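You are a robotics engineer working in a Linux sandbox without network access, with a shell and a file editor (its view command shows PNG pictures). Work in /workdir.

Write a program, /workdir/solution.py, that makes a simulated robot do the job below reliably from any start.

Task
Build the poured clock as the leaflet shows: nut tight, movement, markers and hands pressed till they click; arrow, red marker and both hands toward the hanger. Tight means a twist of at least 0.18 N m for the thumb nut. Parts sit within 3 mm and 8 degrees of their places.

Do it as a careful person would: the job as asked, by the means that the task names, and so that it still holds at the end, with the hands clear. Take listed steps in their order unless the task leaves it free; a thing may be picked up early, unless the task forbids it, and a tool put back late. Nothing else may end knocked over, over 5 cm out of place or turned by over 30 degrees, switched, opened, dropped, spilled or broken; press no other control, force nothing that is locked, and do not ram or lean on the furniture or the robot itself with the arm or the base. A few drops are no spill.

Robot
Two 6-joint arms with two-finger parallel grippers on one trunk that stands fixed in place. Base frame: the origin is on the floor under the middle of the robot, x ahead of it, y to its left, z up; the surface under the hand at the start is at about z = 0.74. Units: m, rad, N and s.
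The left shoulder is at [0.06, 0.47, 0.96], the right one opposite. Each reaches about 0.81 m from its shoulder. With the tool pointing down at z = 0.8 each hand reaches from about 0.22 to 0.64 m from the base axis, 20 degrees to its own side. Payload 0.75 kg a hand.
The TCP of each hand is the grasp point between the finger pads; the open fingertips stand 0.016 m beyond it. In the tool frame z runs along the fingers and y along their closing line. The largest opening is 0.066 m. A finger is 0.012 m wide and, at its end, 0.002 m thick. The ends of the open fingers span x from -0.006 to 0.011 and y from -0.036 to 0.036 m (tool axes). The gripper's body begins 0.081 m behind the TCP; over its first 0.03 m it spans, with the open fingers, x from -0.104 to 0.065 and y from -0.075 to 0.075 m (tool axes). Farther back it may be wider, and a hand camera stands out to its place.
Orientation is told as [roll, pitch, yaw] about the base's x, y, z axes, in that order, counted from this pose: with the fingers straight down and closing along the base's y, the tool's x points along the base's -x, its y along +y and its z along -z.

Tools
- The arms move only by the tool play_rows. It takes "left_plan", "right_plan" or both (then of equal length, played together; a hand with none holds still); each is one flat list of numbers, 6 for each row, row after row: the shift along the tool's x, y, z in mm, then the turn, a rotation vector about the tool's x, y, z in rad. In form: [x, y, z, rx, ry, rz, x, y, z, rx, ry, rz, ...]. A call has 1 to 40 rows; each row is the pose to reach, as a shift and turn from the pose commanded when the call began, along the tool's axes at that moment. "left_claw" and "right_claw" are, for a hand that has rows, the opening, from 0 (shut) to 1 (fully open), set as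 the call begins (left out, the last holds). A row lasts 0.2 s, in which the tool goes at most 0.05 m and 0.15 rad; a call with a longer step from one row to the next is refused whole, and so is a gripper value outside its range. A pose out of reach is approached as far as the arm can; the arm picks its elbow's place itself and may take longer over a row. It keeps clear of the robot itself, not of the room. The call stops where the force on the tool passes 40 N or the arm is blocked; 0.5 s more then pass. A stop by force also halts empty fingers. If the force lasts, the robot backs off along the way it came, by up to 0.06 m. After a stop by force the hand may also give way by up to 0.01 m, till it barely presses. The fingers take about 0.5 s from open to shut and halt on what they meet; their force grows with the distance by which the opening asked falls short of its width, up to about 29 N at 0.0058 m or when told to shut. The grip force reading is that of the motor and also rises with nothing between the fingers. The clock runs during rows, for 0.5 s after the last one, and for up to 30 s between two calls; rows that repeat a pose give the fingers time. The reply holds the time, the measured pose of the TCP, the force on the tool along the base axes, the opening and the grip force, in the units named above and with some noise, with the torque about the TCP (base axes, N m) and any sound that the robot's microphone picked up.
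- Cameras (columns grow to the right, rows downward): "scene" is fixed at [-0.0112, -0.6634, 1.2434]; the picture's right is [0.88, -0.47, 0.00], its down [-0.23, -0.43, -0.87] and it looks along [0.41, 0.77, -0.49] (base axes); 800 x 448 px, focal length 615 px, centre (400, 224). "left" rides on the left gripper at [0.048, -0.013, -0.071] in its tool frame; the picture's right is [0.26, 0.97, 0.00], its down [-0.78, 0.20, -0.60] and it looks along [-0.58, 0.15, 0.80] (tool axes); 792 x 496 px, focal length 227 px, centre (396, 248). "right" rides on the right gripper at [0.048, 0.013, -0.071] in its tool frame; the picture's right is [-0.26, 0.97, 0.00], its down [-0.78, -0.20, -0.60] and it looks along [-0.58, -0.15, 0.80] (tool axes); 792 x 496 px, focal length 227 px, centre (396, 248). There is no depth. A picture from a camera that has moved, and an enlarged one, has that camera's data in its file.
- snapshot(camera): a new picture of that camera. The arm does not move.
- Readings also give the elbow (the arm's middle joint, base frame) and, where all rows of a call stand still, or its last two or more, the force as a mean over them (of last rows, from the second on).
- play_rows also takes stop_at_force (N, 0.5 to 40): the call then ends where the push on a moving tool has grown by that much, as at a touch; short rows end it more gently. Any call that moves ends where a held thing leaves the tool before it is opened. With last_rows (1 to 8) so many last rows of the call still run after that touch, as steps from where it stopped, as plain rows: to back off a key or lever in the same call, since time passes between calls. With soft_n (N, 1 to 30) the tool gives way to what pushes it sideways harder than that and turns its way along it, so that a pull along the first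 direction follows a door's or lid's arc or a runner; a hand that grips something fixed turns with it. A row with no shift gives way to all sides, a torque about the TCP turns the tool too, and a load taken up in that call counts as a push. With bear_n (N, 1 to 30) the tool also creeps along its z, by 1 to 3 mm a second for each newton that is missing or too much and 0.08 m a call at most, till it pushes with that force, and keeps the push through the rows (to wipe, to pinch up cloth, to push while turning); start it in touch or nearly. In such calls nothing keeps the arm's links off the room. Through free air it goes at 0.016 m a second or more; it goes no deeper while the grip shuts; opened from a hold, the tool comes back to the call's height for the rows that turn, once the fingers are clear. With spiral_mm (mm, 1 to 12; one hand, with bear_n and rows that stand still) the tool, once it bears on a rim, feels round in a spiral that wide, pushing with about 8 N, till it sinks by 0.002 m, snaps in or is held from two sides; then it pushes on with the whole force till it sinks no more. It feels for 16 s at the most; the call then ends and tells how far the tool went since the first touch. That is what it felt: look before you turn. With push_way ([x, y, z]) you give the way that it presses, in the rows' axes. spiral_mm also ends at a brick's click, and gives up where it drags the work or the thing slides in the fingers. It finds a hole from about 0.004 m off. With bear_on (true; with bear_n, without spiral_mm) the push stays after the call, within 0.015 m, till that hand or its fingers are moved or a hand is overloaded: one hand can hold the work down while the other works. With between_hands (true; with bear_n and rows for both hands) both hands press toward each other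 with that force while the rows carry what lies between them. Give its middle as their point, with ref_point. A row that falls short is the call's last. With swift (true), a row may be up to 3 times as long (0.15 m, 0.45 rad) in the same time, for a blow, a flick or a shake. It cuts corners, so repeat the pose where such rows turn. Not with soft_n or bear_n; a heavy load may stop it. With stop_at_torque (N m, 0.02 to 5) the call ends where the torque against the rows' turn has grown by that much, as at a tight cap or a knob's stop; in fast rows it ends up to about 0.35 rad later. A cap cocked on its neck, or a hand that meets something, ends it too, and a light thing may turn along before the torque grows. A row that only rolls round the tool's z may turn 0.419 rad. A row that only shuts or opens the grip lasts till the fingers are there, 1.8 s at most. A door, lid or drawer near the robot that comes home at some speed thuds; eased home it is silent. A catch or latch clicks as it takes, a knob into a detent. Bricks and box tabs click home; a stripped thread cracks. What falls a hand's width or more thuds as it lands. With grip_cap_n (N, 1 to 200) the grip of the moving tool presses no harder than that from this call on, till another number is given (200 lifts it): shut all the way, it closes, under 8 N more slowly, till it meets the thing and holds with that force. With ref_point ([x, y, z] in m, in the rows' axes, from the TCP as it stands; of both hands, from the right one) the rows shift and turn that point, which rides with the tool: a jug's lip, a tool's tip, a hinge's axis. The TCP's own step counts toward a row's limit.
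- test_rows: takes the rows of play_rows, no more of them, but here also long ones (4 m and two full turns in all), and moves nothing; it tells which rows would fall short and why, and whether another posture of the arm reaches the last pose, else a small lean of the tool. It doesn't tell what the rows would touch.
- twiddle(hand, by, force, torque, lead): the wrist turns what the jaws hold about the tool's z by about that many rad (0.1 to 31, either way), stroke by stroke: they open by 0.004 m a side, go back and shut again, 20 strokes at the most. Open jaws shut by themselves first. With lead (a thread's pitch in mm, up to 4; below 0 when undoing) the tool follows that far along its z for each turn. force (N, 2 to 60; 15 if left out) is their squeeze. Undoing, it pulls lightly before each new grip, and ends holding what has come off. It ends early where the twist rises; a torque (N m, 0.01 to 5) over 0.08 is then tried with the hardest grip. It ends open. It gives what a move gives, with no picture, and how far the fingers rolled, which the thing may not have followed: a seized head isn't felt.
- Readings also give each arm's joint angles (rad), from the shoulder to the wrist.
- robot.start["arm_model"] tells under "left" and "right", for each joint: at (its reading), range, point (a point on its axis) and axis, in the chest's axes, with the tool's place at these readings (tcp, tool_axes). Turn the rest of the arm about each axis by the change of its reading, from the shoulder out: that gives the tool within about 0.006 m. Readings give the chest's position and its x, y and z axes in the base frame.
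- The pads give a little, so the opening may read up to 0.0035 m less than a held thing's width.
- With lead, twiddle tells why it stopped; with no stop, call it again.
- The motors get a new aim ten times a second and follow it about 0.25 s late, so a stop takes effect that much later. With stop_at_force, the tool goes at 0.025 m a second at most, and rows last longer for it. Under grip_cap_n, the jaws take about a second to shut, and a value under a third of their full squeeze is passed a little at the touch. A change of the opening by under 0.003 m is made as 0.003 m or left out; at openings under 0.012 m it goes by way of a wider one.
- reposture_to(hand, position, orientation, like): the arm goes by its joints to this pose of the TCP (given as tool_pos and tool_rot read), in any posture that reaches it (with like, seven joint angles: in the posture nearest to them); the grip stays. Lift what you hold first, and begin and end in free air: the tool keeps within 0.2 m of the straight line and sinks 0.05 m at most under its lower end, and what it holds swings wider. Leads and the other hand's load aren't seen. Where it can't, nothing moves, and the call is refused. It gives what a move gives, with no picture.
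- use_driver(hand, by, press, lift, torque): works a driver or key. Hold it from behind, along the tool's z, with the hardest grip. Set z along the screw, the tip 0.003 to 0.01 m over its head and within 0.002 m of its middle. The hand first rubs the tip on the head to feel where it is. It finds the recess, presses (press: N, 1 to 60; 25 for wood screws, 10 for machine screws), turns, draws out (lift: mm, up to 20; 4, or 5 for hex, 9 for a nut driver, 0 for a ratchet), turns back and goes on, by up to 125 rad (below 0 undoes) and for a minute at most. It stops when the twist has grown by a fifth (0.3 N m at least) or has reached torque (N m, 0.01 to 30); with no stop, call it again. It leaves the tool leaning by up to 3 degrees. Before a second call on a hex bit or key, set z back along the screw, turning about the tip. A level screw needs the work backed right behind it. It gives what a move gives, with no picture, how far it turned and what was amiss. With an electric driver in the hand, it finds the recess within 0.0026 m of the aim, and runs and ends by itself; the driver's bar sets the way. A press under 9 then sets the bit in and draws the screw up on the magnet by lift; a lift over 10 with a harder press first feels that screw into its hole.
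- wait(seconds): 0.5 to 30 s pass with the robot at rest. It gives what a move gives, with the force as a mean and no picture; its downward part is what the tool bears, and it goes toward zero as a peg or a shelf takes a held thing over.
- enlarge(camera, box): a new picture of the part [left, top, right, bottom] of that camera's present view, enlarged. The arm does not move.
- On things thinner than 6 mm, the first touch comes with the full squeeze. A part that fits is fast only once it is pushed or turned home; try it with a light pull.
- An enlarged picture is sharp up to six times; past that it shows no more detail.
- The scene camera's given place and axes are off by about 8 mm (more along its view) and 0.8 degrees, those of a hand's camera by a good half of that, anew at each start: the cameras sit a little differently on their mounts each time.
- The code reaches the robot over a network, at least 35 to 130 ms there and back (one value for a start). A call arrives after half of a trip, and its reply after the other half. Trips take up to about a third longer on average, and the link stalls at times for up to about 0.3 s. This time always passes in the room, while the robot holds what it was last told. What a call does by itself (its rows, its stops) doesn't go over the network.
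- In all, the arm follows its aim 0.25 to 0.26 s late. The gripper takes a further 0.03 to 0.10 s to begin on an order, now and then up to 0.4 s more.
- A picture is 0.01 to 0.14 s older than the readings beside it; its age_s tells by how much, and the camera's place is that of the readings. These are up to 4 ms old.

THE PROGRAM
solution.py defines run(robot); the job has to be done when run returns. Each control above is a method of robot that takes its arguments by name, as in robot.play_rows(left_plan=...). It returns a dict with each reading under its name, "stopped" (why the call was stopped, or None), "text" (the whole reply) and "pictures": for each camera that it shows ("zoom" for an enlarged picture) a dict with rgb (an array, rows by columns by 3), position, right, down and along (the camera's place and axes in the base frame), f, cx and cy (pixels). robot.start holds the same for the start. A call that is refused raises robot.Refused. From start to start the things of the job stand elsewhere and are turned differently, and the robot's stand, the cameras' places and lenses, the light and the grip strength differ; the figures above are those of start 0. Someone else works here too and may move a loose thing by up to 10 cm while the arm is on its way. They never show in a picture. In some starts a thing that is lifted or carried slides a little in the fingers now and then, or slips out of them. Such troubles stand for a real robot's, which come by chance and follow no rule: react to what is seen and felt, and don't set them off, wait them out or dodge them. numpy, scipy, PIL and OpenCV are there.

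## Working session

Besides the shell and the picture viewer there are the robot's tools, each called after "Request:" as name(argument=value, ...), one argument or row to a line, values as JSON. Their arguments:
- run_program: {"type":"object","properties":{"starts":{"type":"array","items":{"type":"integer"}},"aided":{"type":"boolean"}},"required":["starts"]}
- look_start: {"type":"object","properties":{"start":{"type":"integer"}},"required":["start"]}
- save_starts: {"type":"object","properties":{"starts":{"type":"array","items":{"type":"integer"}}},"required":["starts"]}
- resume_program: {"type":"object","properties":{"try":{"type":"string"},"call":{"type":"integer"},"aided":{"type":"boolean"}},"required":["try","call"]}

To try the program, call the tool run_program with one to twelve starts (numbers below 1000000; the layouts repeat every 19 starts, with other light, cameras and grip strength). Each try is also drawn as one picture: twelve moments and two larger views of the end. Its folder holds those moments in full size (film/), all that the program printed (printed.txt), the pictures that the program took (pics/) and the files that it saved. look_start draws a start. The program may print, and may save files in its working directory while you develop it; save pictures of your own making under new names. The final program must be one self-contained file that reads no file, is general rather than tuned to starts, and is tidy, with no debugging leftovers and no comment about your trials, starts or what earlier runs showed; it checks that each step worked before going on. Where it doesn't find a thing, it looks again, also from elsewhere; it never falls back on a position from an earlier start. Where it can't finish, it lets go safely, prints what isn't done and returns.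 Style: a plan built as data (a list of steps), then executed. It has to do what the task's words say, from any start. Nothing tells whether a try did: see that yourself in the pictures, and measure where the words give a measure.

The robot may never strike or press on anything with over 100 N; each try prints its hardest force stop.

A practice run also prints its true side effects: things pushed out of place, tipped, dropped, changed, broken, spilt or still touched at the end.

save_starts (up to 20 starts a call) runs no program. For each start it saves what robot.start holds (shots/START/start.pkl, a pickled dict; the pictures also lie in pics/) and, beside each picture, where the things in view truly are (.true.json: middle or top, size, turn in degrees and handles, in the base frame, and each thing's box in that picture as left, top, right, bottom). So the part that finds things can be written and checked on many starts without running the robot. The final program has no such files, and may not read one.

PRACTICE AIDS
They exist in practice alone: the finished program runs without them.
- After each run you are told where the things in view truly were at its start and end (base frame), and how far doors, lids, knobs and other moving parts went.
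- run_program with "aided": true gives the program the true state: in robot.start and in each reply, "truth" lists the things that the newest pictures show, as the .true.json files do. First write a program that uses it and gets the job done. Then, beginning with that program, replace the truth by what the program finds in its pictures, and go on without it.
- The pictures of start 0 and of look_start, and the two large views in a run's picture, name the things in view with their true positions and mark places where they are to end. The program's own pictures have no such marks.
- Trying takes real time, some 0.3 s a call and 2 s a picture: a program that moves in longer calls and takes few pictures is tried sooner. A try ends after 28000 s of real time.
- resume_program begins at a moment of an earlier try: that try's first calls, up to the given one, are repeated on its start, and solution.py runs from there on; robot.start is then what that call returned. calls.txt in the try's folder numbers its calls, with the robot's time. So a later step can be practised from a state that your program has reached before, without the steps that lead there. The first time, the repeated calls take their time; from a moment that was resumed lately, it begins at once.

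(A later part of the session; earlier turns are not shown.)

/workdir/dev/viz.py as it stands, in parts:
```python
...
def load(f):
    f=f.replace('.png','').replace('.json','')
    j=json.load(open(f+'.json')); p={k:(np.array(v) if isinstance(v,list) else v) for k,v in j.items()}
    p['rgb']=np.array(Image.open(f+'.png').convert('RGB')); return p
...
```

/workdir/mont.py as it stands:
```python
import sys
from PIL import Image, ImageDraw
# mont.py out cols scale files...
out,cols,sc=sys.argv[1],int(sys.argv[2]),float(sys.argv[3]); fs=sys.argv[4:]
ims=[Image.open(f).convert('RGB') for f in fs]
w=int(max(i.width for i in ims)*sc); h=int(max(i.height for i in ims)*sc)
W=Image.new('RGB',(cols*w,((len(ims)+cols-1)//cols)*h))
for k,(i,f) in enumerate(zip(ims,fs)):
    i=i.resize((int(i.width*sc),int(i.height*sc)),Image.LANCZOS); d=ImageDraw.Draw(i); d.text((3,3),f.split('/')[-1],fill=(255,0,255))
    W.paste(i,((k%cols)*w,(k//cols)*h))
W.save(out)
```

```bash
cd /workdir && grep -v "survey" runs/030_start8/printed.txt | cut -c1-150 | head -120 | tail -n +10 | grep -v refit | awk 'NR<22 || NR>44' | head -70; for s in 12 7 14; do echo "=== $s"; grep -v "refit\|survey\|  dial" runs/030_start$s/printed.txt | cut -c1-150 | awk '/STEP 5/{exit} NR>6' | head -32; done
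```

```text
[15 26s]    errors left [ -0.1  -1.9  -3.1 -44.3  19.4 -86.1  -0.    0.   -1.5]
[15 26s] ==== STEP 2 set the case ready
[19 31s]    fit_case [452.3 196.3 741.2] h57.3 t0.5 q0.98 n330 | true clock case [0.464, 0.209] h57 t0 z[0.74, 0.766]
[21 33s]    edge 0.06534201947362585
[25 37s]    located [451.7 196.  740. ] h57.4 t0.0 moved [-0.6 -0.4  0. ] | true clock case [0.464, 0.209] h57 t0 z[0.74, 0.766]
[28 40s]    take [ 0.8 -0.   1.5] mm [-0.  -0.6  0.1] deg F[0.9, 0.3, 0.3] w8.6
[34 49s] ==== STEP 3 press the movement into the case
[38 53s]    fit_movement [287.7 518.5 741.2] h-8.3 t0.2 q0.87 n174 | true clock movement [0.285, 0.514] h-9 t0 z[0.744, 0.797]
[42 56s]    located [287.7 518.1 744. ] h-8.4 t0.0 moved [-0.1 -0.4  0. ] | true clock movement [0.285, 0.514] h-9 t0 z[0.744, 0.797]
[44 59s]    take [-1.6 -0.3  0. ] mm [-0.  -0.1 -0.1] deg F[-0.6, 0.5, 2.0] w55.0
[48 64s]       lined    [ 0.5 -0.4  7.5] tilt 1.1 h0.0 F[-2.3, 2.2, -0.6] w55.0
[49 65s]       lower 4  [ 1.  -0.8  6.8] tilt 1.0 h0.0 F[-5.7, 5.8, 13.1] w55.0
[50 66s]       push 8   [ 1.  -0.9  6.8] tilt 1.0 h0.0 F[-3.7, 2.9, 11.4] w55.0
[51 67s]       lower -4 [ 2.5 -2.5 10. ] tilt 1.5 h0.0 F[2.6, -2.0, -4.7] w55.0
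[53 68s]       lined    [ 0.6 -1.7  9.9] tilt 1.3 h0.3 F[-1.5, 1.0, -1.0] w55.0
[54 69s]       lower 4  [ 0.4 -1.3  6.6] tilt 1.2 h0.3 F[-5.0, 6.6, 13.0] w55.0
[55 70s]       push 8   [ 0.4 -1.2  6.6] tilt 1.1 h0.2 F[-2.9, 3.1, 11.6] w55.0
[56 71s]       lower -4 [ 2.3 -3.4  9.8] tilt 1.4 h0.2 F[3.3, -3.3, -4.8] w55.0
[58 72s]       lined    [ 2.2 -1.9  9.8] tilt 1.0 h-0.1 F[0.4, -0.1, -1.4] w55.0
[59 73s]       lower 4  [ 1.6 -1.   6.8] tilt 0.8 h-0.1 F[-2.1, 2.9, 11.0] w55.0
[60 74s]       push 8   [ 1.4 -0.9  6.8] tilt 0.9 h-0.0 F[0.0, 0.9, 11.7] w55.0
[94 101s]       lower -4 [ 0.  -2.   9.7] tilt 1.3 h0.8 F[2.6, -3.2, -3.5] w55.0
[96 102s]       lined    [ 0.8 -1.9  9.8] tilt 0.8 h0.3 F[-0.1, 0.8, -1.5] w55.0
[97 103s]       lower 4  [ 0.6 -1.5  7.1] tilt 0.9 h0.3 F[-3.5, 5.8, 12.4] w55.0
[98 104s]       push 8   [ 0.7 -1.5  7.2] tilt 1.0 h0.2 F[-4.2, 4.3, 14.3] w55.0
[99 105s]       lower -4 [ 0.5 -2.1  8.7] tilt 0.9 h0.4 F[1.9, -2.4, -3.6] w55.0
[101 106s]       lined    [ 1.6 -1.8  8.9] tilt 1.0 h-0.0 F[1.9, -0.5, -2.0] w55.0
[102 107s]       lower 4  [ 1.3 -1.4  7.3] tilt 1.0 h-0.0 F[-3.7, 2.8, 12.7] w55.0
[103 108s]       push 8   [ 1.2 -1.4  7.4] tilt 1.2 h-0.0 F[-1.3, 1.9, 10.7] w55.0
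[104 109s]       lower -4 [ 1.  -1.1  9.5] tilt 1.3 h0.0 F[2.0, -1.9, -3.7] w55.0
[105 109s]       lined    [ 1.2 -1.2  9.5] tilt 1.3 h0.0 F[2.0, -1.9, -3.7] w55.0
[106 110s]       lower 4  [ 1.  -1.2  7.4] tilt 1.4 h0.0 F[-2.2, 3.5, 12.0] w55.0
[107 111s]       push 8   [ 1.  -1.2  7.4] tilt 1.4 h0.0 F[0.8, 1.0, 10.8] w55.0
[108 112s]       lower -4 [ 1.5 -2.4  9.7] tilt 1.2 h0.3 F[4.2, -4.7, -4.9] w55.0
press the movement into the case: the movement does not find its seat
[114 121s]    recovered
[118 124s]    fit_movement [290.  519.  740.8] h-8.4 t0.2 q0.88 n175 | true clock movement [0.287, 0.514] h-9 t0 z[0.744, 0.797]
[122 127s]    located [289.2 518.5 744. ] h-8.6 t0.0 moved [-0.8 -0.5  0. ] | true clock movement [0.287, 0.514] h-9 t0 z[0.744, 0.797]
[124 129s]    take [1.8 0.8 0.3] mm [-0.  -0.  -0.2] deg F[-2.3, -0.7, 4.4] w55.0
[127 133s]       lined    [ 0.7 -1.2  9.7] tilt 1.3 h0.2 F[-1.9, 3.3, 2.1] w55.0
[128 134s]       lower 4  [ 0.8 -0.5  6.5] tilt 1.1 h0.4 F[-5.7, 5.6, 12.1] w55.0
[129 135s]       push 8   [ 0.8 -0.4  6.5] tilt 1.0 h0.4 F[-2.2, 2.7, 11.0] w55.0
[130 136s]       lower -4 [ 1.7 -2.1 10.1] tilt 1.5 h0.4 F[1.4, -3.2, -4.6] w55.0
[131 136s]       lined    [ 1.5 -2.  10. ] tilt 1.8 h0.5 F[1.4, -3.2, -4.6] w55.0
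[132 138s]       lower 4  [-1.7  1.1  1.1] tilt 1.3 h0.4 F[-2.7, 4.1, 3.6] w55.0
[133 139s]    !! play_rows snap None
[133 139s]       push 20  [-1.   0.9 -0.1] tilt 1.2 h0.4 F[3.6, -3.3, -1.9] w55.0
[135 141s] ==== STEP 4 lay the dial on the case
[139 148s]     dial [438.7 496.3 794.1] h-8.4 t0.1 | [-0.5  0.2 -0.4] mm [-0.  -0.1 -0. ] deg n284
[141 150s]     dial [438.3 496.3 794.7] h-8.3 t0.0 | [-0.3  0.   0.6] mm [-0.  -0.   0.1] deg n257
[141 150s]    located [438.3 496.3 794.7] h-8.3 t0.0 moved [-0.9  0.2  0.2] | true poured dial [0.442, 0.489] h-9 t0 z[0.784, 0.801]
[144 153s]    take [ 0.5  1.4 -0.6] mm [ 0.9 -0.1  0.1] deg F[-1.5, -0.3, -0.2] w25.0
[146 154s]     dial [438.3 498.5 831.2] h-8.4 t1.0 | [0.1 1.4 0.5] mm [-1.   0.3 -0. ] deg n217
[148 158s]     dial [327.4 169.7 822.2] h28.7 t0.8 | [-0.3 -0.2  0.3] mm [-0.4  0.2 -0.2] deg n239
[152 162s]     dial [329.5 170.5 784.4] h29.4 t3.7 | [0.1 0.3 5.2] mm [-3.5 -1.9  0.2] deg n202
[154 163s]     dial [329.5 170.3 776.6] h29.0 t3.3 | [-0.9 -0.2  6. ] mm [-3.1 -1.7 -0.5] deg n175
[158 169s]     dial [330.4 170.7 772.9] h29.1 t0.3 | [-0.2  0.8  0.9] mm [-0.3 -0.1 -0.2] deg n391
[158 169s]    checked dial [-0.3 -0.2  0.9] mm [-0.3 -0.1 -0.4] deg [([0.328, 0.166, 0.77], -61.0, 0, [0.761, 0.778], [0.2, 0.2, 0.017])] [([0.349, 0.
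[158 169s] ==== STEP 5 bring the arms into line
[161 176s]     dial [323.8 174.9 777.3] h27.5 t2.9 | [-6.6  4.2  4.4] mm [ 2.7  1.7 -1.6] deg n464
[163 177s]     dial [331.2 161.1 772.1] h28.5 t0.2 | [ 0.4 -0.7  0.1] mm [-0.2 -0.1  0. ] deg n384
[165 181s]     dial [331.2 161.9 772.2] h27.9 t0.1 | [-0.7  0.8  0.2] mm [ 0.1 -0.  -0. ] deg n368
[167 186s]     dial [331.4 161.3 772.1] h28.2 t0.2 | [0.3 0.1 0.1] mm [0.1 0.2 0.1] deg n379
[167 186s]    errors right [ -0.    2.   -3.  -42.7  28.4  -4.1  -0.    0.   -0.2]
[167 186s] ==== STEP 6 slip on the washer
[169 189s]    hold left pitch 16 first -50 last -50 cost 0.5
[173 198s]    located [447.4  10.5 754. ] h-50.0 t0.0 moved [4.  1.3 3. ] | true rubber washer [0.444, 0.005] h177 t0 z[0.752, 0.756]
[176 202s]    take [-1.   1.4 -3.5] mm [1.3 0.  0. ] deg F[-6.5, 7.2, 2.5] w27.5
[178 205s]     dial [329.9 170.1 773.1] h29.0 t0.4 | [-0.5 -0.6  1.1] mm [-0.4 -0.1  1. ] deg n225
[184 212s]     dial [330.1 169.7 773.2] h29.1 t0.4 | [ 0.2 -0.4  0. ] mm [-0.  -0.   0.1] deg n233
=== 12
[15 26s] ==== STEP 2 set the case ready
[19 31s]    fit_case None None
[21 34s]    fit_case None None
[23 38s]    fit_case [367.3 185.  739.6] h160.9 t0.2 q0.91 n294 | true clock case [0.343, 0.195] h161 t0 z[0.74, 0.766]
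[25 40s]    edge 0.008993145277937306
[29 44s]    located [367.4 185.8 740. ] h160.6 t0.0 moved [0.  0.9 0. ] | true clock case [0.343, 0.195] h161 t0 z[0.74, 0.766]
[31 46s]    take [ 0.2  0.6 -1.4] mm [ 0.2  0.2 -0. ] deg F[2.5, -4.5, 4.5] w7.2
[37 60s] ==== STEP 3 press the movement into the case
[41 64s]    fit_movement [299.5 498.1 741.7] h-9.8 t0.1 q0.89 n177 | true clock movement [0.291, 0.5] h-10 t0 z[0.744, 0.797]
[45 67s]    located [299.4 498.3 744. ] h-9.7 t0.0 moved [-0.2  0.1  0. ] | true clock movement [0.291, 0.5] h-10 t0 z[0.744, 0.797]
[47 69s]    take [-1.7 -0.5 -0.8] mm [-0.2  0.4  0.2] deg F[-1.6, -0.5, 3.3] w54.9
[50 74s]       lined    [ 0.4 -0.1  7.9] tilt 0.3 h0.1 F[-3.2, 3.9, 1.8] w54.9
[51 75s]       lower 4  [0.7 0.2 5.9] tilt 0.2 h0.0 F[-4.2, 6.3, 7.7] w54.9
[52 76s]       push 8   [ 0.6 -0.2  5. ] tilt 0.3 h0.1 F[0.1, -1.0, 10.1] w54.9
[53 77s]       lower -4 [ 1.3 -1.9 10.3] tilt 0.9 h0.1 F[1.4, -2.2, -4.8] w54.9
[54 77s]       lined    [ 1.8 -1.2 10.6] tilt 1.5 h-0.0 F[1.4, -2.2, -4.8] w54.9
[55 78s]       lower 4  [ 1.6 -0.2  6.5] tilt 1.3 h0.1 F[-4.2, 6.8, 10.4] w54.9
[56 79s]       push 8   [ 1.3 -0.3  6.3] tilt 1.0 h0.4 F[-0.3, 1.8, 7.9] w54.9
[57 80s]       lower -4 [ 2.5 -1.7 11. ] tilt 1.2 h0.5 F[4.4, -5.0, -4.5] w54.9
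[58 80s]       lined    [ 1.9 -2.2 10.9] tilt 1.1 h0.5 F[4.4, -5.0, -4.5] w54.9
[59 82s]       lower 4  [ 1.  -0.9  6. ] tilt 0.8 h0.4 F[-4.1, 5.9, 11.8] w54.9
[60 82s]       push 8   [ 0.9 -0.8  6.1] tilt 0.7 h0.4 F[-1.7, 3.8, 12.1] w54.9
[61 84s]       lower -4 [ 1.  -0.7  8.6] tilt 0.8 h0.5 F[-0.1, 0.0, -5.0] w54.9
[62 84s]       lined    [ 1.1 -0.6  8.6] tilt 0.9 h0.5 F[-0.1, 0.0, -5.0] w54.9
[63 85s]       lower 4  [ 1.1 -0.3  6.5] tilt 0.7 h0.4 F[-3.2, 5.0, 9.0] w54.9
[64 86s]       push 8   [ 1.1 -0.3  6.5] tilt 0.7 h0.5 F[-2.0, 3.6, 11.7] w54.9
[65 87s]       lower -4 [ 2.5 -2.3  9.8] tilt 1.0 h0.5 F[3.1, -4.7, -4.8] w54.9
[67 88s]       lined    [ 0.9 -1.9  9.7] tilt 1.1 h0.3 F[-0.2, 0.6, -1.9] w54.9
[68 89s]       lower 4  [-1.4  1.3  0.7] tilt 1.5 h0.2 F[-4.0, 5.1, 3.3] w54.9
[69 91s]    !! play_rows snap None
[69 91s]       push 20  [-0.8  1.  -0.9] tilt 1.4 h0.2 F[0.5, -1.6, -0.9] w54.9
[71 93s] ==== STEP 4 lay the dial on the case
=== 7
[15 25s] ==== STEP 2 set the case ready
[19 30s]    fit_case [395.8 122.2 741.4] h36.8 t0.2 q0.99 n331 | true clock case [0.4, 0.126] h36 t0 z[0.74, 0.766]
[21 32s]    edge -0.032783188032207686
[25 36s]    located [394.2 121.7 740. ] h36.8 t0.0 moved [-1.6 -0.5  0. ] | true clock case [0.4, 0.126] h36 t0 z[0.74, 0.766]
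[28 39s]    take [-0.7  0.9  0.1] mm [0.1 0.1 0. ] deg F[-3.6, 3.9, 2.3] w7.5
[35 47s]    fit_case [323.   75.1 741.3] h18.8 t0.1 q0.97 n283 | true clock case [0.33, 0.074] h17 t0 z[0.74, 0.766]
[35 47s] ==== STEP 3 press the movement into the case
[39 52s]    fit_movement [314.8 407.5 741.9] h14.8 t0.2 q0.89 n176 | true clock movement [0.303, 0.397] h14 t0 z[0.744, 0.797]
[43 55s]    located [314.8 406.8 744. ] h14.7 t0.0 moved [-0.  -0.7  0. ] | true clock movement [0.303, 0.397] h14 t0 z[0.744, 0.797]
[45 58s]    take [-0.5  0.9 -0.4] mm [0.1 0.1 0. ] deg F[0.4, 1.1, 2.9] w55.0
[48 62s]       lined    [ 0.  -0.7  8.2] tilt 1.0 h-0.2 F[-1.9, 3.7, 1.6] w55.0
[49 63s]       lower 4  [-0.4  0.9  2.5] tilt 0.6 h-0.1 F[-4.0, 4.6, 2.5] w55.0
[50 65s]       push 20  [0.1 0.9 2.5] tilt 0.7 h0.1 F[2.8, -5.3, -2.2] w55.0
[51 66s]    !! play_rows snap None
[51 66s]       push 28  [-0.5  1.   1.3] tilt 0.7 h0.2 F[1.9, -3.1, -4.1] w55.0
[53 68s] ==== STEP 4 lay the dial on the case
[59 77s]    located [462.1 446.4 794.4] h14.7 t0.0 moved [-0.5 -0.1 -0.1] | true poured dial [0.457, 0.434] h14 t0 z[0.784, 0.801]
[62 80s]    take [ 1.9  0.9 -0.5] mm [ 0.4 -0.7  0.2] deg F[4.4, 2.2, -0.3] w25.0
[82 103s]    checked dial [-0.4 -0.1  1.3] mm [-0.2 -0.1 -0.3] deg [([0.306, 0.07, 0.77], -73.0, 0, [0.761, 0.778], [0.2, 0.2, 0.017])] [([0.328, 0.07
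=== 14
[15 25s] ==== STEP 2 set the case ready
[19 29s]    fit_case [429.1  93.8 737.8] h75.2 t0.3 q0.99 n331 | true clock case [0.437, 0.128] h76 t0 z[0.74, 0.766]
[21 31s]    edge -0.022152578238771217
[25 35s]    located [430.1  95.  740. ] h75.4 t0.0 moved [0.9 1.2 0. ] | true clock case [0.437, 0.128] h76 t0 z[0.74, 0.766]
[27 37s]    take [ 0.   1.1 -0.1] mm [ 0.4 -0.   0.1] deg F[0.7, -0.5, 4.5] w8.8
[33 46s] ==== STEP 3 press the movement into the case
[37 50s]    fit_movement [361.1 411.  742.1] h-11.6 t0.2 q0.89 n177 | true clock movement [0.352, 0.421] h-11 t0 z[0.744, 0.797]
[41 52s]    located [361.3 411.9 744. ] h-11.6 t0.0 moved [0.1 0.9 0. ] | true clock movement [0.352, 0.421] h-11 t0 z[0.744, 0.797]
[43 55s]    take [-0.1  0.4 -0.1] mm [ 0.1 -0.2 -0. ] deg F[0.6, -1.1, 3.6] w54.9
[48 60s]       lined    [ 1.4 -2.6 10.9] tilt 1.3 h0.1 F[1.6, -2.2, -1.7] w54.9
[49 61s]       lower 4  [ 0.4 -0.2  3.8] tilt 0.5 h0.1 F[-0.8, 1.8, 6.0] w54.9
[50 62s]       push 8   [ 0.5 -0.1  3.5] tilt 0.5 h0.2 F[-0.7, 2.4, 8.9] w54.9
[51 64s]    !! play_rows snap None
[51 64s]       push 20  [-1.3  1.9 -3.1] tilt 0.3 h0.1 F[0.8, -1.8, -4.8] w54.9
[53 65s] ==== STEP 4 lay the dial on the case
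[59 74s]    located [511.5 380.2 795.6] h-11.6 t0.0 moved [0.9 0.4 1.1] | true poured dial [0.507, 0.392] h-11 t0 z[0.784, 0.801]
[61 76s]    take [-0.5 -0.8 -1.6] mm [-0.1  0.4 -0.3] deg F[0.9, 0.5, 1.5] w24.5
lay the dial on the case: the dial does not lie right on the case
[74 91s]    recovered
[78 96s]    located [331.8  85.3 770.2] h27.1 t0.0 moved [1.2 1.1 0.3] | true clock movement [0.329, 0.09] h28 t0 z[0.748, 0.802]
[80 99s]    take [-0.3  0.8 -0.5] mm [0.  0.1 0.1] deg F[1.0, -2.3, 5.5] w24.5
lay the dial on the case: the dial does not lie right on the case
[93 112s]    recovered
[97 117s]    located [331.   86.1 770. ] h28.2 t0.0 moved [1.1 1.2 0.2] | true clock movement [0.328, 0.092] h28 t0 z[0.748, 0.802]
[99 119s]    take [-0.3  1.  -0.1] mm [0.1 0.1 0. ] deg F[1.3, -2.1, 6.1] w24.5
lay the dial on the case: the dial does not lie right on the case
[112 132s]    recovered
Not done: lay the dial on the case; bring the arms into line; slip on the washer; slip on the thumb nut; tighten the thumb nut; press on the red marke
[113 135s] end; real 259 s
```

```bash
cd /workdir && python3 - <<'E'
import pickle
L=pickle.load(open('runs/030_start8/log.pkl','rb'))
for n,name,a,r in L:
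    if n>=173:
        t=[(x['centre'],x['tilt'],x['foot_top_z']) for x in r.get('truth',[]) or [] if 'washer' in x['name']]
        print(n,name,len(a.get('left_plan',[]))//6,r.get('left_tool_pos'),r.get('left_force'),r.get('left_width'),t)
E
ls runs/030_start12/pics | tail -8; python3 mont.py pics/m.png 2 0.9 runs/030_start8/ov_0178.jpg runs/030_start8/ov_0184.jpg $(ls runs/030_start12/pics/*zoom.png | tail -1) $(ls runs/030_start12/pics/*zoom.png | tail -6 | head -1)
```

```text
173 play_rows 1 [0.4435, 0.0041, 0.7944] [0.1, -0.3, -3.7] 0.0429 [([0.444, 0.005, 0.754], 0, [0.752, 0.756])]
174 play_rows 2 [0.4427, 0.0012, 0.7735] [-7.4, 9.1, 1.2] 0.0429 [([0.444, 0.005, 0.754], 0, [0.752, 0.756])]
175 play_rows 1 [0.4432, 0.0037, 0.7724] [-0.9, 2.2, 1.5] 0.0429 [([0.444, 0.005, 0.754], 0, [0.752, 0.756])]
176 play_rows 1 [0.4421, 0.0064, 0.7682] [-6.5, 7.2, 2.5] 0.0275 [([0.444, 0.005, 0.754], 0, [0.752, 0.756])]
177 play_rows 10 [0.3242, 0.1695, 0.8237] [2.0, -1.6, 2.6] 0.0275 [([0.326, 0.168, 0.81], 0, [0.808, 0.812])]
178 enlarge 0 None None None [([0.326, 0.168, 0.81], 0, [0.808, 0.812])]
179 play_rows 1 [0.3262, 0.1676, 0.8223] [-2.6, 2.4, 2.2] 0.0275 [([0.328, 0.165, 0.809], 1, [0.807, 0.811])]
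180 play_rows 1 [0.3273, 0.1655, 0.8229] [-0.6, 0.9, -2.7] 0.0275 [([0.33, 0.163, 0.809], 1, [0.807, 0.812])]
181 play_rows 1 [0.3275, 0.1666, 0.8228] [-0.3, 2.4, -2.1] 0.0275 [([0.33, 0.164, 0.809], 1, [0.807, 0.812])]
182 play_rows 9 [0.3265, 0.1683, 0.7924] [-4.2, 4.9, 12.2] 0.0275 [([0.328, 0.166, 0.779], 15, [0.772, 0.786])]
183 play_rows 4 [0.3277, 0.1665, 0.8243] [-0.2, -0.3, -5.1] 0.0275 [([0.33, 0.165, 0.811], 15, [0.804, 0.818])]
184 enlarge 0 None None None [([0.33, 0.165, 0.811], 15, [0.804, 0.818])]
185 play_rows 2 [0.3249, 0.1719, 0.819] [4.4, -4.2, -5.0] 0.0275 [([0.327, 0.166, 0.806], 0, [0.804, 0.808])]
186 play_rows 1 [0.3269, 0.1711, 0.8221] [1.0, -0.2, -3.9] 0.0275 [([0.329, 0.165, 0.809], 1, [0.806, 0.811])]
136_zoom.json
136_zoom.png
146_zoom.json
146_zoom.png
152_zoom.json
152_zoom.png
160_zoom.json
160_zoom.png
```

View /workdir/pics/m.png

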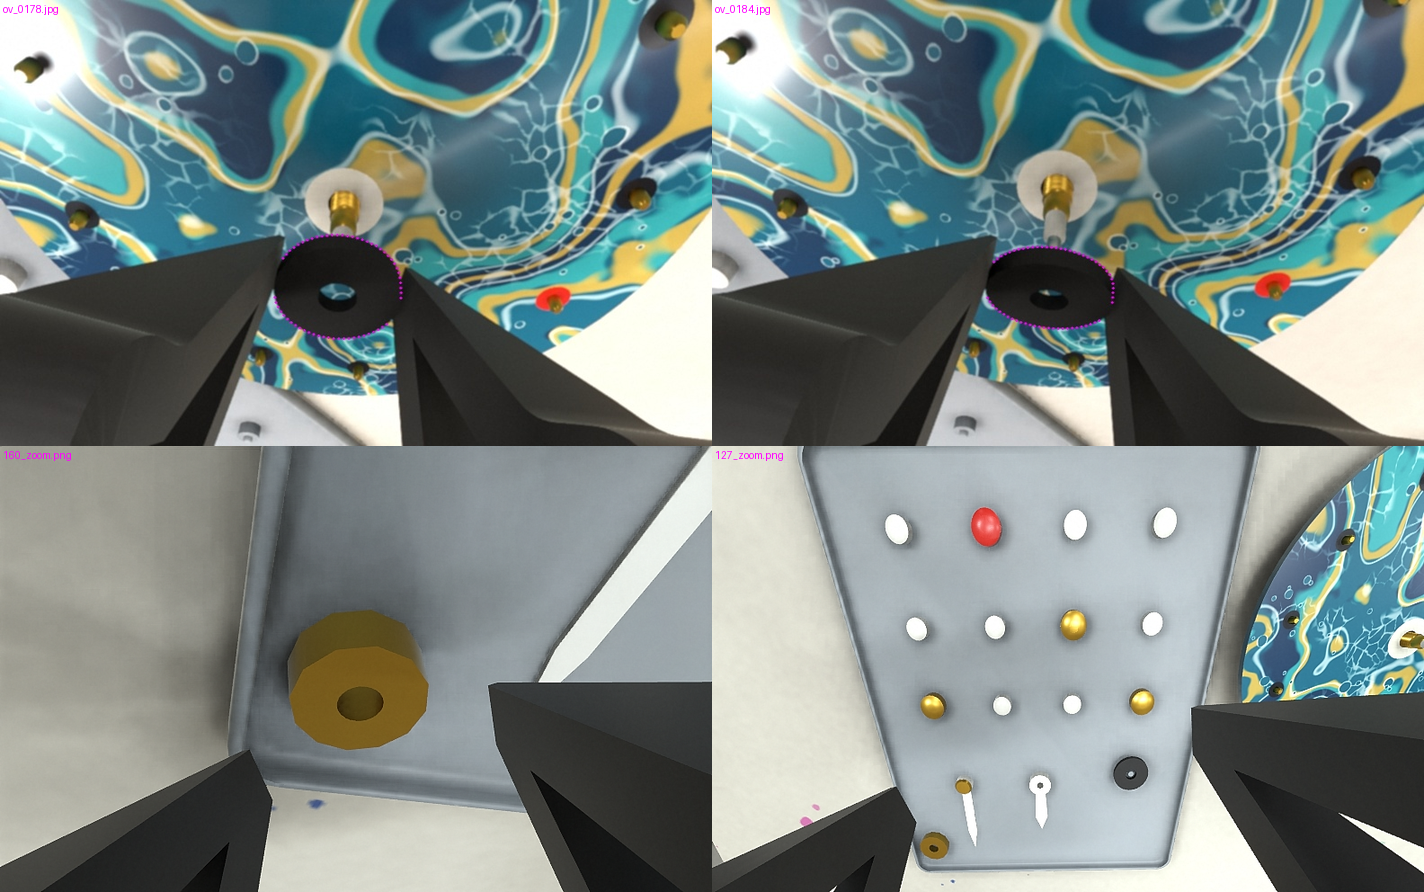

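```bash
cd /workdir && ls && wc -l src/*.py dev/*.py && cat build.sh && cat src/a_geom.py src/e_arm.py
```

```text
__pycache__
an1.py
an2.py
an3.py
an4.py
an5.py
an6.py
an6b.py
an6c.py
an7.py
build.sh
dev
mont.py
pics
runs
shots
solution.py
src
src_v1
src_v2
start0
survey.py
t1.py
t2.py
   111 src/a_geom.py
   305 src/c_view.py
   195 src/d1_dial.py
   153 src/d2_things.py
   324 src/e_arm.py
   226 src/f_cell.py
   214 src/g_steps.py
   231 src/h_parts.py
    47 src/z_plan.py
    27 dev/band.py
    72 dev/base.py
    22 dev/dims.py
    19 dev/e1.py
    24 dev/e2.py
    18 dev/e3.py
    35 dev/e4.py
    15 dev/e5.py
    20 dev/e6.py
   171 dev/harness.py
    22 dev/off.py
    16 dev/t1.py
    30 dev/t2.py
    14 dev/t3.py
    21 dev/t4.py
    13 dev/t5.py
    31 dev/viz.py
     4 dev/x.py
    17 dev/x1.py
    16 dev/x10.py
    21 dev/x11.py
    12 dev/x12.py
    14 dev/x13.py
    30 dev/x14.py
    41 dev/x2.py
    16 dev/x3.py
    24 dev/x4.py
    26 dev/x5.py
    17 dev/x6.py
    26 dev/x7.py
    15 dev/x8.py
    17 dev/x9.py
  2672 total
#!/bin/bash
# ./build.sh            -> final solution.py
# ./build.sh dev/x.py   -> solution.py with harness + experiment
cd /workdir
if [ -z "$1" ]; then cat src/*.py > solution.py; else cat src/*.py dev/harness.py "$@" > solution.py; fi
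python3 -m py_compile solution.py && wc -l solution.py
"""Builds the poured clock with two soft arms, guided by the cameras on the hands."""
import cv2
import numpy as np
from scipy.spatial.transform import Rotation

MM = 0.001
DEG = np.pi / 180
UP = np.array([0.0, 0.0, 1.0])
TOOL_DOWN = np.diag([-1.0, 1.0, -1.0])


class Trouble(Exception):
    """Something did not go as it should; the step may be tried again."""


# ---------------------------------------------------------------- geometry

def turn(vector):
    return cv2.Rodrigues(np.asarray(vector, float))[0]


def turn_z(angle):
    return turn([0.0, 0.0, angle])


def turn_of(matrix):
    return Rotation.from_matrix(matrix).as_rotvec()


def frame(rotation=np.eye(3), place=(0.0, 0.0, 0.0)):
    pose = np.eye(4)
    pose[:3, :3], pose[:3, 3] = rotation, place
    return pose


def inverse(pose):
    return frame(pose[:3, :3].T, -pose[:3, :3].T @ pose[:3, 3])


def apply(pose, points):
    return np.asarray(points) @ pose[:3, :3].T + pose[:3, 3]


def shifted(pose, shift):
    return frame(pose[:3, :3], pose[:3, 3] + shift)


def raised(pose, height):
    return shifted(pose, height * UP)


def nudged(pose, step):
    """The pose after a shift and a turn about its own origin, both along the outer axes."""
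    return frame(turn(step[3:]) @ pose[:3, :3], pose[:3, 3] + step[:3])


def gap(pose, goal):
    """The step that nudges pose into goal."""
    return np.r_[goal[:3, 3] - pose[:3, 3], turn_of(goal[:3, :3] @ pose[:3, :3].T)]


def heading(pose):
    return np.arctan2(pose[1, 0], pose[0, 0])


def tilt(pose):
    return np.arccos(np.clip(pose[2, 2], -1, 1))


def level(place, angle=0.0):
    return frame(turn_z(angle), place)


def levelled(pose, height):
    return level([pose[0, 3], pose[1, 3], height], heading(pose))


def level_at(pose):
    return levelled(pose, pose[2, 3])


def wrap(angle):
    return (angle + np.pi) % (2 * np.pi) - np.pi


def bearing(vector):
    return np.arctan2(vector[1], vector[0])


def way(angle):
    return np.array([np.cos(angle), np.sin(angle), 0.0])


def length(vector):
    return np.linalg.norm(vector, axis=-1)


def cross_matrix(v):
    return np.array([[0, -v[2], v[1]], [v[2], 0, -v[0]], [-v[1], v[0], 0]])


def lever(offset):
    """Maps a shift and turn at one point to the shift and turn at a point offset from it."""
    matrix = np.eye(6)
    matrix[:3, 3:] = -cross_matrix(offset)
    return matrix


def in_axes(rotation):
    return np.kron(np.eye(2), rotation)


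# ---------------------------------------------------------------- the arms

MOVING = [0, 1, 3, 4, 5, 6]
FINE = [1, 3, 4, 5]


class Chain:
    """The kinematics that the robot states for one arm."""

    def __init__(self, model, chest):
        self.zero = np.array(model["at"])[MOVING]
        self.limits = np.array(model["range"])[MOVING]
        self.points = apply(chest, np.array(model["point"])[MOVING])
        axes = np.array(model["axis"])[MOVING] @ chest[:3, :3].T
        self.axes = axes / length(axes)[:, None]
        self.end = chest @ frame(Rotation.from_matrix(np.array(model["tool_axes"]).T).as_matrix(), model["tcp"])

    def forward(self, joints):
        """The tool's pose and its rates of change with the joints."""
        pose, axes, points = np.eye(4), [], []
        for axis, point, angle in zip(self.axes, self.points, joints - self.zero):
            axes.append(pose[:3, :3] @ axis)
            points.append(pose[:3, :3] @ point + pose[:3, 3])
            rotation = turn(axis * angle)
            pose = pose @ frame(rotation, point - rotation @ point)
        pose = pose @ self.end
        return pose, np.hstack([np.cross(axes, pose[:3, 3] - np.array(points)), axes]).T

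    def solve(self, goal, joints):
        """Joint angles near the given ones that bring the tool to goal, and whether they do."""
        joints = joints.copy()
        for _ in range(40):
            pose, rates = self.forward(joints)
            miss = gap(pose, goal)
            if np.abs(miss).max() < 1e-5:
                return joints, True
            step = np.linalg.solve(rates.T @ rates + 1e-5 * np.eye(6), rates.T @ miss)
            joints += step * min(1.0, 0.4 / np.abs(step).max())
            joints[2] = max(joints[2], 0.05)
        return joints, False


def read_pose(reply, side):
    rotation = Rotation.from_euler("xyz", reply[side + "_tool_rot"]).as_matrix() @ TOOL_DOWN
    return frame(rotation, reply[side + "_tool_pos"])


def picture_pose(picture):
    axes = np.array([picture["right"], picture["down"], picture["along"]]).T
    return frame(Rotation.from_matrix(axes).as_matrix(), picture["position"])


class Arm:
    """One arm: its self-calibration, its friction model and its moves, all in true room coordinates."""

    FULL_OPENING = 0.066
    STIFFNESS = np.array([43, 265, 227, 10.4, 37, 10.4])
    # Spread of the unknowns: joint offsets, shift of the arm, play between flange and fingers.
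    ERROR_SPREAD = np.array([0.02] * 3 + [0.07] * 3 + [0.008] * 3 + [0.0007] * 3 + [0.005] * 3)

    def __init__(self, robot, side, link):
        start = robot.start
        self.side, self.link = side, link
        self.chain = Chain(start["arm_model"][side], frame(np.array(start["chest axes"]).T, start["chest position"]))
        self.shoulder = self.chain.points[1]
        self.errors = np.zeros(15)
        self.sightings = []
        self.take_reading(start)
        self.mount = inverse(read_pose(start, side)) @ picture_pose(start["pictures"][side])
        self.nominal_mount = self.mount
        self.focal = start["pictures"][side]["f"]
        self.picture_size = np.array(start["pictures"][side]["rgb"].shape[1::-1])
        self.command = None
        self.droop = np.array([0, 0.042, 0.035, 0, 0, 0])
        self.wander = np.zeros(6)

    def take_reading(self, reply):
        self.joints = self.chain.solve(read_pose(reply, self.side), np.array(reply[self.side + "_joint angles"])[MOVING])[0]
        self.opening = reply[self.side + "_width"]
        self.twist = reply[self.side + "_ft_torque"][2]

    # ----- true kinematics

    def tool_at(self, joints):
        pose = self.chain.forward(joints + self.errors[:6])[0]
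        return shifted(pose, self.errors[6:9]) @ nudged(np.eye(4), self.errors[9:])

    @property
    def tool(self):
        return self.tool_at(self.joints)

    def joints_for(self, tool, near):
        flange = shifted(tool @ inverse(nudged(np.eye(4), self.errors[9:])), -self.errors[6:9])
        joints, solved = self.chain.solve(flange, near + self.errors[:6])
        return joints - self.errors[:6], solved

    def posture(self, tool):
        """Joint angles for a tool pose with the elbow up, or None if it is out of comfortable reach."""
        wrist = tool[:3, 3] - 0.2 * tool[:3, 2] - self.shoulder
        if not 0.17 < length(wrist) < 0.592:
            return None
        hand = np.sign(self.chain.axes[0, 2])
        swing = bearing(self.chain.points[4] - self.shoulder)
        seed = np.array([self.chain.zero[0] + hand * wrap(bearing(wrist) - swing), 0.4, 1.5, 0.0, 1.2, 0.0])
        seed[5] = gap(self.tool_at(seed), tool)[3:] @ self.chain.forward(seed)[1][3:, 5]
        joints, solved = self.joints_for(tool, seed)
        joints[5] = wrap(joints[5])
        inside = (joints > self.chain.limits[:, 0] + 0.15).all() and (joints < self.chain.limits[:, 1] - 0.15).all()
        return joints if solved and inside and joints[4] > 0.2 else None

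    def learn(self, sighting, height, name):
        """Refines the calibration with a level thing at a known height; one name means one place."""
        self.sightings.append((name, height, sighting.view.joints, sighting.local, sighting.information))
        places = {label: levelled(self.tool_at(joints) @ self.mount @ local, z) for label, z, joints, local, _ in self.sightings}
        names, places = list(places), list(places.values())
        for _ in range(4):
            size = 15 + 3 * len(names)
            normal = np.diag(np.r_[self.ERROR_SPREAD ** -2.0, np.ones(size - 15)])
            pull = np.r_[-self.errors / self.ERROR_SPREAD ** 2, np.zeros(size - 15)]
            for label, _, joints, local, information in self.sightings:
                k = names.index(label)
                flange, joint_rates = self.chain.forward(joints + self.errors[:6])
                tool = self.tool_at(joints)
                camera = tool @ self.mount
                pose = camera @ local
                from_tool = lever(pose[:3, 3] - tool[:3, 3])
                rates = np.zeros((6, size))
                rates[:, :15] = np.hstack([from_tool @ joint_rates, np.eye(6)[:, :3], from_tool @ in_axes(flange[:3, :3])])
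                rates[[0, 1, 5], 15 + 3 * k + np.arange(3)] = -1
                axes = in_axes(camera[:3, :3])
                doubt = (axes @ np.linalg.inv(information + belief([50] * 6)) @ axes.T
                         + from_tool @ np.linalg.inv(belief([0.4, 0.4, 0.4, 0.15, 0.15, 0.15])) @ from_tool.T)
                miss = gap(pose, places[k])
                weight = np.linalg.inv(doubt)
                if len(self.sightings) > 5:
                    weight /= np.sqrt(1 + miss @ weight @ miss / 20)
                normal += rates.T @ weight @ rates
                pull += rates.T @ weight @ miss
            step = np.linalg.solve(normal, pull)
            self.errors = self.errors + step[:15]
            places = [nudged(p, np.array([x, y, 0, 0, 0, a])) for p, (x, y, a) in zip(places, step[15:].reshape(-1, 3))]

    # ----- pictures

    def look(self, at=None, radius=None):
        """A picture; given a point and a radius, one enlarged around them."""
        if at is not None:
            seen = apply(inverse(self.tool @ self.mount), at)
            half = max(radius * self.focal * length(seen) / max(seen[2], 0.02) ** 2, self.picture_size[1] / 12)
            half = half * self.picture_size / self.picture_size[1]
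            if seen[2] > 0.02 and half[0] < 0.42 * self.picture_size[0]:
                middle = np.clip(seen[:2] / seen[2] * self.focal + self.picture_size / 2, half, self.picture_size - half)
                box = [int(round(v)) for v in (*(middle - half), *(middle + half))]
                return View(self.link("enlarge", camera=self.side, box=box)["pictures"]["zoom"], self)
        return View(self.link("snapshot", camera=self.side)["pictures"][self.side], self)

    # ----- moves

    def rates_at(self, joints, point):
        """How a point of the tool shifts and turns with the joints."""
        pose, rates = self.chain.forward(joints + self.errors[:6])
        return lever(pose[:3, :3] @ point) @ rates

    def sag(self, joints):
        """By how much the command must lead each joint to bear the arm's weight."""
        return self.droop * self.rates_at(joints, [0, 0, -0.2])[2]

    def band(self, joints):
        """Half the width of the band in which friction holds each joint still."""
        return np.array([4.5, 4 + 23 * abs(self.rates_at(joints, [0, 0, -0.2])[2, 1]), 10, 2.2, 2, 4]) * 0.001

    def anchor(self):
        """Gives the arm an absolute command, so that the commanded pose is known again."""
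        pose = self.chain.forward(self.joints + self.sag(self.joints))[0]
        self.link("reposture_to", hand=self.side, position=pose[:3, 3].tolist(),
                  orientation=Rotation.from_matrix(pose[:3, :3] @ TOOL_DOWN).as_euler("xyz").tolist())
        self.command, self.wander = pose, np.zeros(6)

    def play(self, poses, opening=None, **options):
        """Plays commanded poses as rows and tells whether all were in reach; after a stop the commanded pose is not known."""
        commands = [self.command]
        for pose in poses:
            before, step = commands[-1], gap(commands[-1], pose)
            count = int(max(length(step[:3]) / 0.049, length(step[3:]) / 0.148)) + 1
            commands += [nudged(before, step * (k + 1) / count) for k in range(count)]
        for first in range(1, len(commands), 40):
            steps = [in_axes(self.command[:3, :3].T) @ gap(self.command, pose) for pose in commands[first:first + 40]]
            arguments = {self.side + "_plan": (steps / np.repeat([MM, 1], 3)).ravel().tolist(), **options}
            if opening is not None:
                arguments[self.side + "_claw"] = float(np.clip(opening / self.FULL_OPENING, 0, 1))
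            reply = self.link("play_rows", **arguments)
            self.command = commands[first:first + 40][-1]
            if reply["stopped"]:
                self.command = None
                raise Trouble(reply["stopped"])
            if "out of reach" in reply["text"]:
                self.command = None
                return False
        return True

    def follow(self, path, opening=None, free=True, pause=0):
        """Drags the joints along a path against gravity and friction; those with no way to go rest mid-band.

        The motors' aim wanders as the arm moves; in free air, where the joints end tells by how much."""
        if self.command is None:
            self.anchor()
        start, commands = self.joints, [self.command]
        at, side, run, wander = start.copy(), np.zeros(6), np.zeros(6), self.wander
        for joints in path:
            moves = np.abs(joints - at) > 0.0006
            run = np.where(moves, np.abs(joints - at) + run * (np.sign(joints - at) == side), run)
            side, at = np.where(moves, np.sign(joints - at), side), np.where(moves, joints, at)
            band = self.band(at)
            aim = at + self.sag(at) + wander + side * band
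            commands.append(self.chain.forward(aim)[0])
            wander = wander * np.exp(-length(gap(*commands[-2:])[:3]) / 0.06)
        if self.play(commands[1:] + commands[-1:] * pause, opening) and free:
            lead = aim - self.joints - self.sag(self.joints)
            dragged = np.where((side == 0) & (np.abs(self.joints - start) > 0.0015), 0.5 * np.sign(self.joints - start), 0)
            sure = (side != 0) & ((len(path) < 3) | (run > 0.008))
            seen = np.clip(wander, lead - band, lead + band) - dragged * band * [1, 1, 1, 0, 0, 0]
            wander = wander + 0.6 * (np.where(sure, lead - side * band, seen) - wander)
            if len(path) > 4:
                self.droop += np.where(sure & (self.droop > 0), -0.25 * np.clip(wander, -0.006, 0.006), 0)
        self.wander = wander
        if np.abs(wander).max() > 0.02:
            self.command = None

    def path_through(self, goals, pace):
        """Joint angles, one set per row, along straight lines through the goals."""
        path, pose, joints = [], self.tool, self.joints
        for goal in goals:
            step = gap(pose, goal)
            end = self.posture(goal)
            roll = 0.0
            if end is not None and length(step[3:]) > 1.0:
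                roll = end[5] - joints[5]
                roll *= np.sign(self.chain.forward(joints)[1][3:, 5] @ pose[:3, 2])
                step = gap(pose, goal @ frame(turn_z(-roll)))
            count = int(max(length(step[:3]) / pace, (length(step[3:]) + abs(roll)) / 0.125)) + 1
            for share in np.arange(1, count + 1) / count:
                joints, solved = self.joints_for(nudged(pose, step * share) @ frame(turn_z(roll * share)), joints)
                if not solved:
                    raise Trouble(f"the {self.side} arm does not reach that far")
                path.append(joints)
            pose = goal
        return path

    def move(self, *goals, pace=0.04, **options):
        """Moves the tool along straight lines; pace is the longest step of a row."""
        path = self.path_through(goals, pace)
        self.follow(path, pause=int(pace > 0.02 and len(path) > 2), **options)

    def miss(self, goal, point):
        return gap(self.tool @ frame(place=point), goal @ frame(place=point))

    def correction(self, goal, point):
        """The joint step that brings a point of the tool to its place at the goal.

        Where they can, the shoulder and the wrist do it alone: the other joints then rest mid-band and hold still."""
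        rates, miss, step = self.rates_at(self.joints, point), self.miss(goal, point), np.zeros(6)
        step[FINE] = np.linalg.solve(rates[np.ix_([0, 1, 2, 5], FINE)], miss[[0, 1, 2, 5]])
        step[5] *= abs(step[5]) > 0.004
        if length((miss - rates @ step)[3:]) > 2 * DEG:
            return self.joints_for(goal, self.joints)[0] - self.joints
        return step

    def settle(self, goal, point, aside, height):
        """Corrects the pose till a point of the tool is that near to its place at the goal."""
        for _ in range(5):
            miss = self.miss(goal, point)
            if length(miss[:2]) < aside and abs(miss[2]) < height and length(miss[3:]) < 2.5 * DEG:
                return
            before = self.tool
            self.follow([self.joints + self.correction(goal, point)])
            if -miss[2] > height + 2 * MM and gap(self.tool, before)[2] < 0.5 * MM:
                raise Trouble("the fingers meet something on their way down")

    def line_up(self, goal, point, height, aside):
        """Hovers about that high, where lowering the shoulder alone brings a point of the tool to its place at the goal."""
        for _ in range(5):
            miss, arc = self.miss(goal, point), self.rates_at(self.joints, point)[:3, 1]
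            clear = 0.6 * height < -miss[2] < height + 5 * MM
            if clear and length(miss[:3] - arc * miss[2] / arc[2]) < aside and abs(miss[5]) < 0.7 * DEG and length(miss[3:]) < 2.5 * DEG:
                return
            step = self.correction(goal, point)
            step[1] += height / arc[2]
            step[1] *= not (clear and abs(step[1]) < 0.007)
            self.follow([self.joints + step])

    def lower(self, goal, point, beyond):
        """Lowers a point of the tool to beyond its height at the goal, by the shoulder alone."""
        drop = apply(goal, point)[2] - beyond - apply(self.tool, point)[2]
        step = np.eye(6)[1] * drop / self.rates_at(self.joints, point)[2, 1]
        self.follow([self.joints + step / 2, self.joints + step], free=False)

    def push(self, point, *forces, toward=None, opening=None):
        """Bears straight down with a point of the tool, with one force after another; the last one stays.

        Given a pose toward which to slide, the wrist urges the point that way."""
        if self.command is None:
            self.anchor()
        rates, rest = self.rates_at(self.joints, point), self.joints + self.sag(self.joints) + self.wander
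        if toward is not None:
            rest[3:5] += 1.5 * np.linalg.solve(rates[:2, 3:5], self.miss(toward, point)[:2])
        bends = np.outer(forces, -rates[2] / self.STIFFNESS)
        bends[:, 1] += self.band(self.joints)[1] * np.tanh(bends[:, 1] / 0.004)
        self.play([self.chain.forward(rest + bend)[0] for bend in bends], opening)

    def roll(self, angle, pace=0.41, **options):
        """Turns the last joint alone, clockwise as the camera sees it; tells whether it was stopped."""
        if self.command is None:
            self.anchor()
        count = int(abs(angle) / pace) + 1
        rows = [v for k in range(count) for v in (0.0, 0.0, 0.0, 0.0, 0.0, float(angle * (k + 1) / count))]
        stopped = bool(self.link("play_rows", **{self.side + "_plan": rows}, **options)["stopped"])
        self.command = None if stopped else self.command @ frame(turn_z(angle))
        return stopped

    def grip(self, opening, **options):
        if self.command is None:
            self.anchor()
        self.play([self.command], opening, **options)
```

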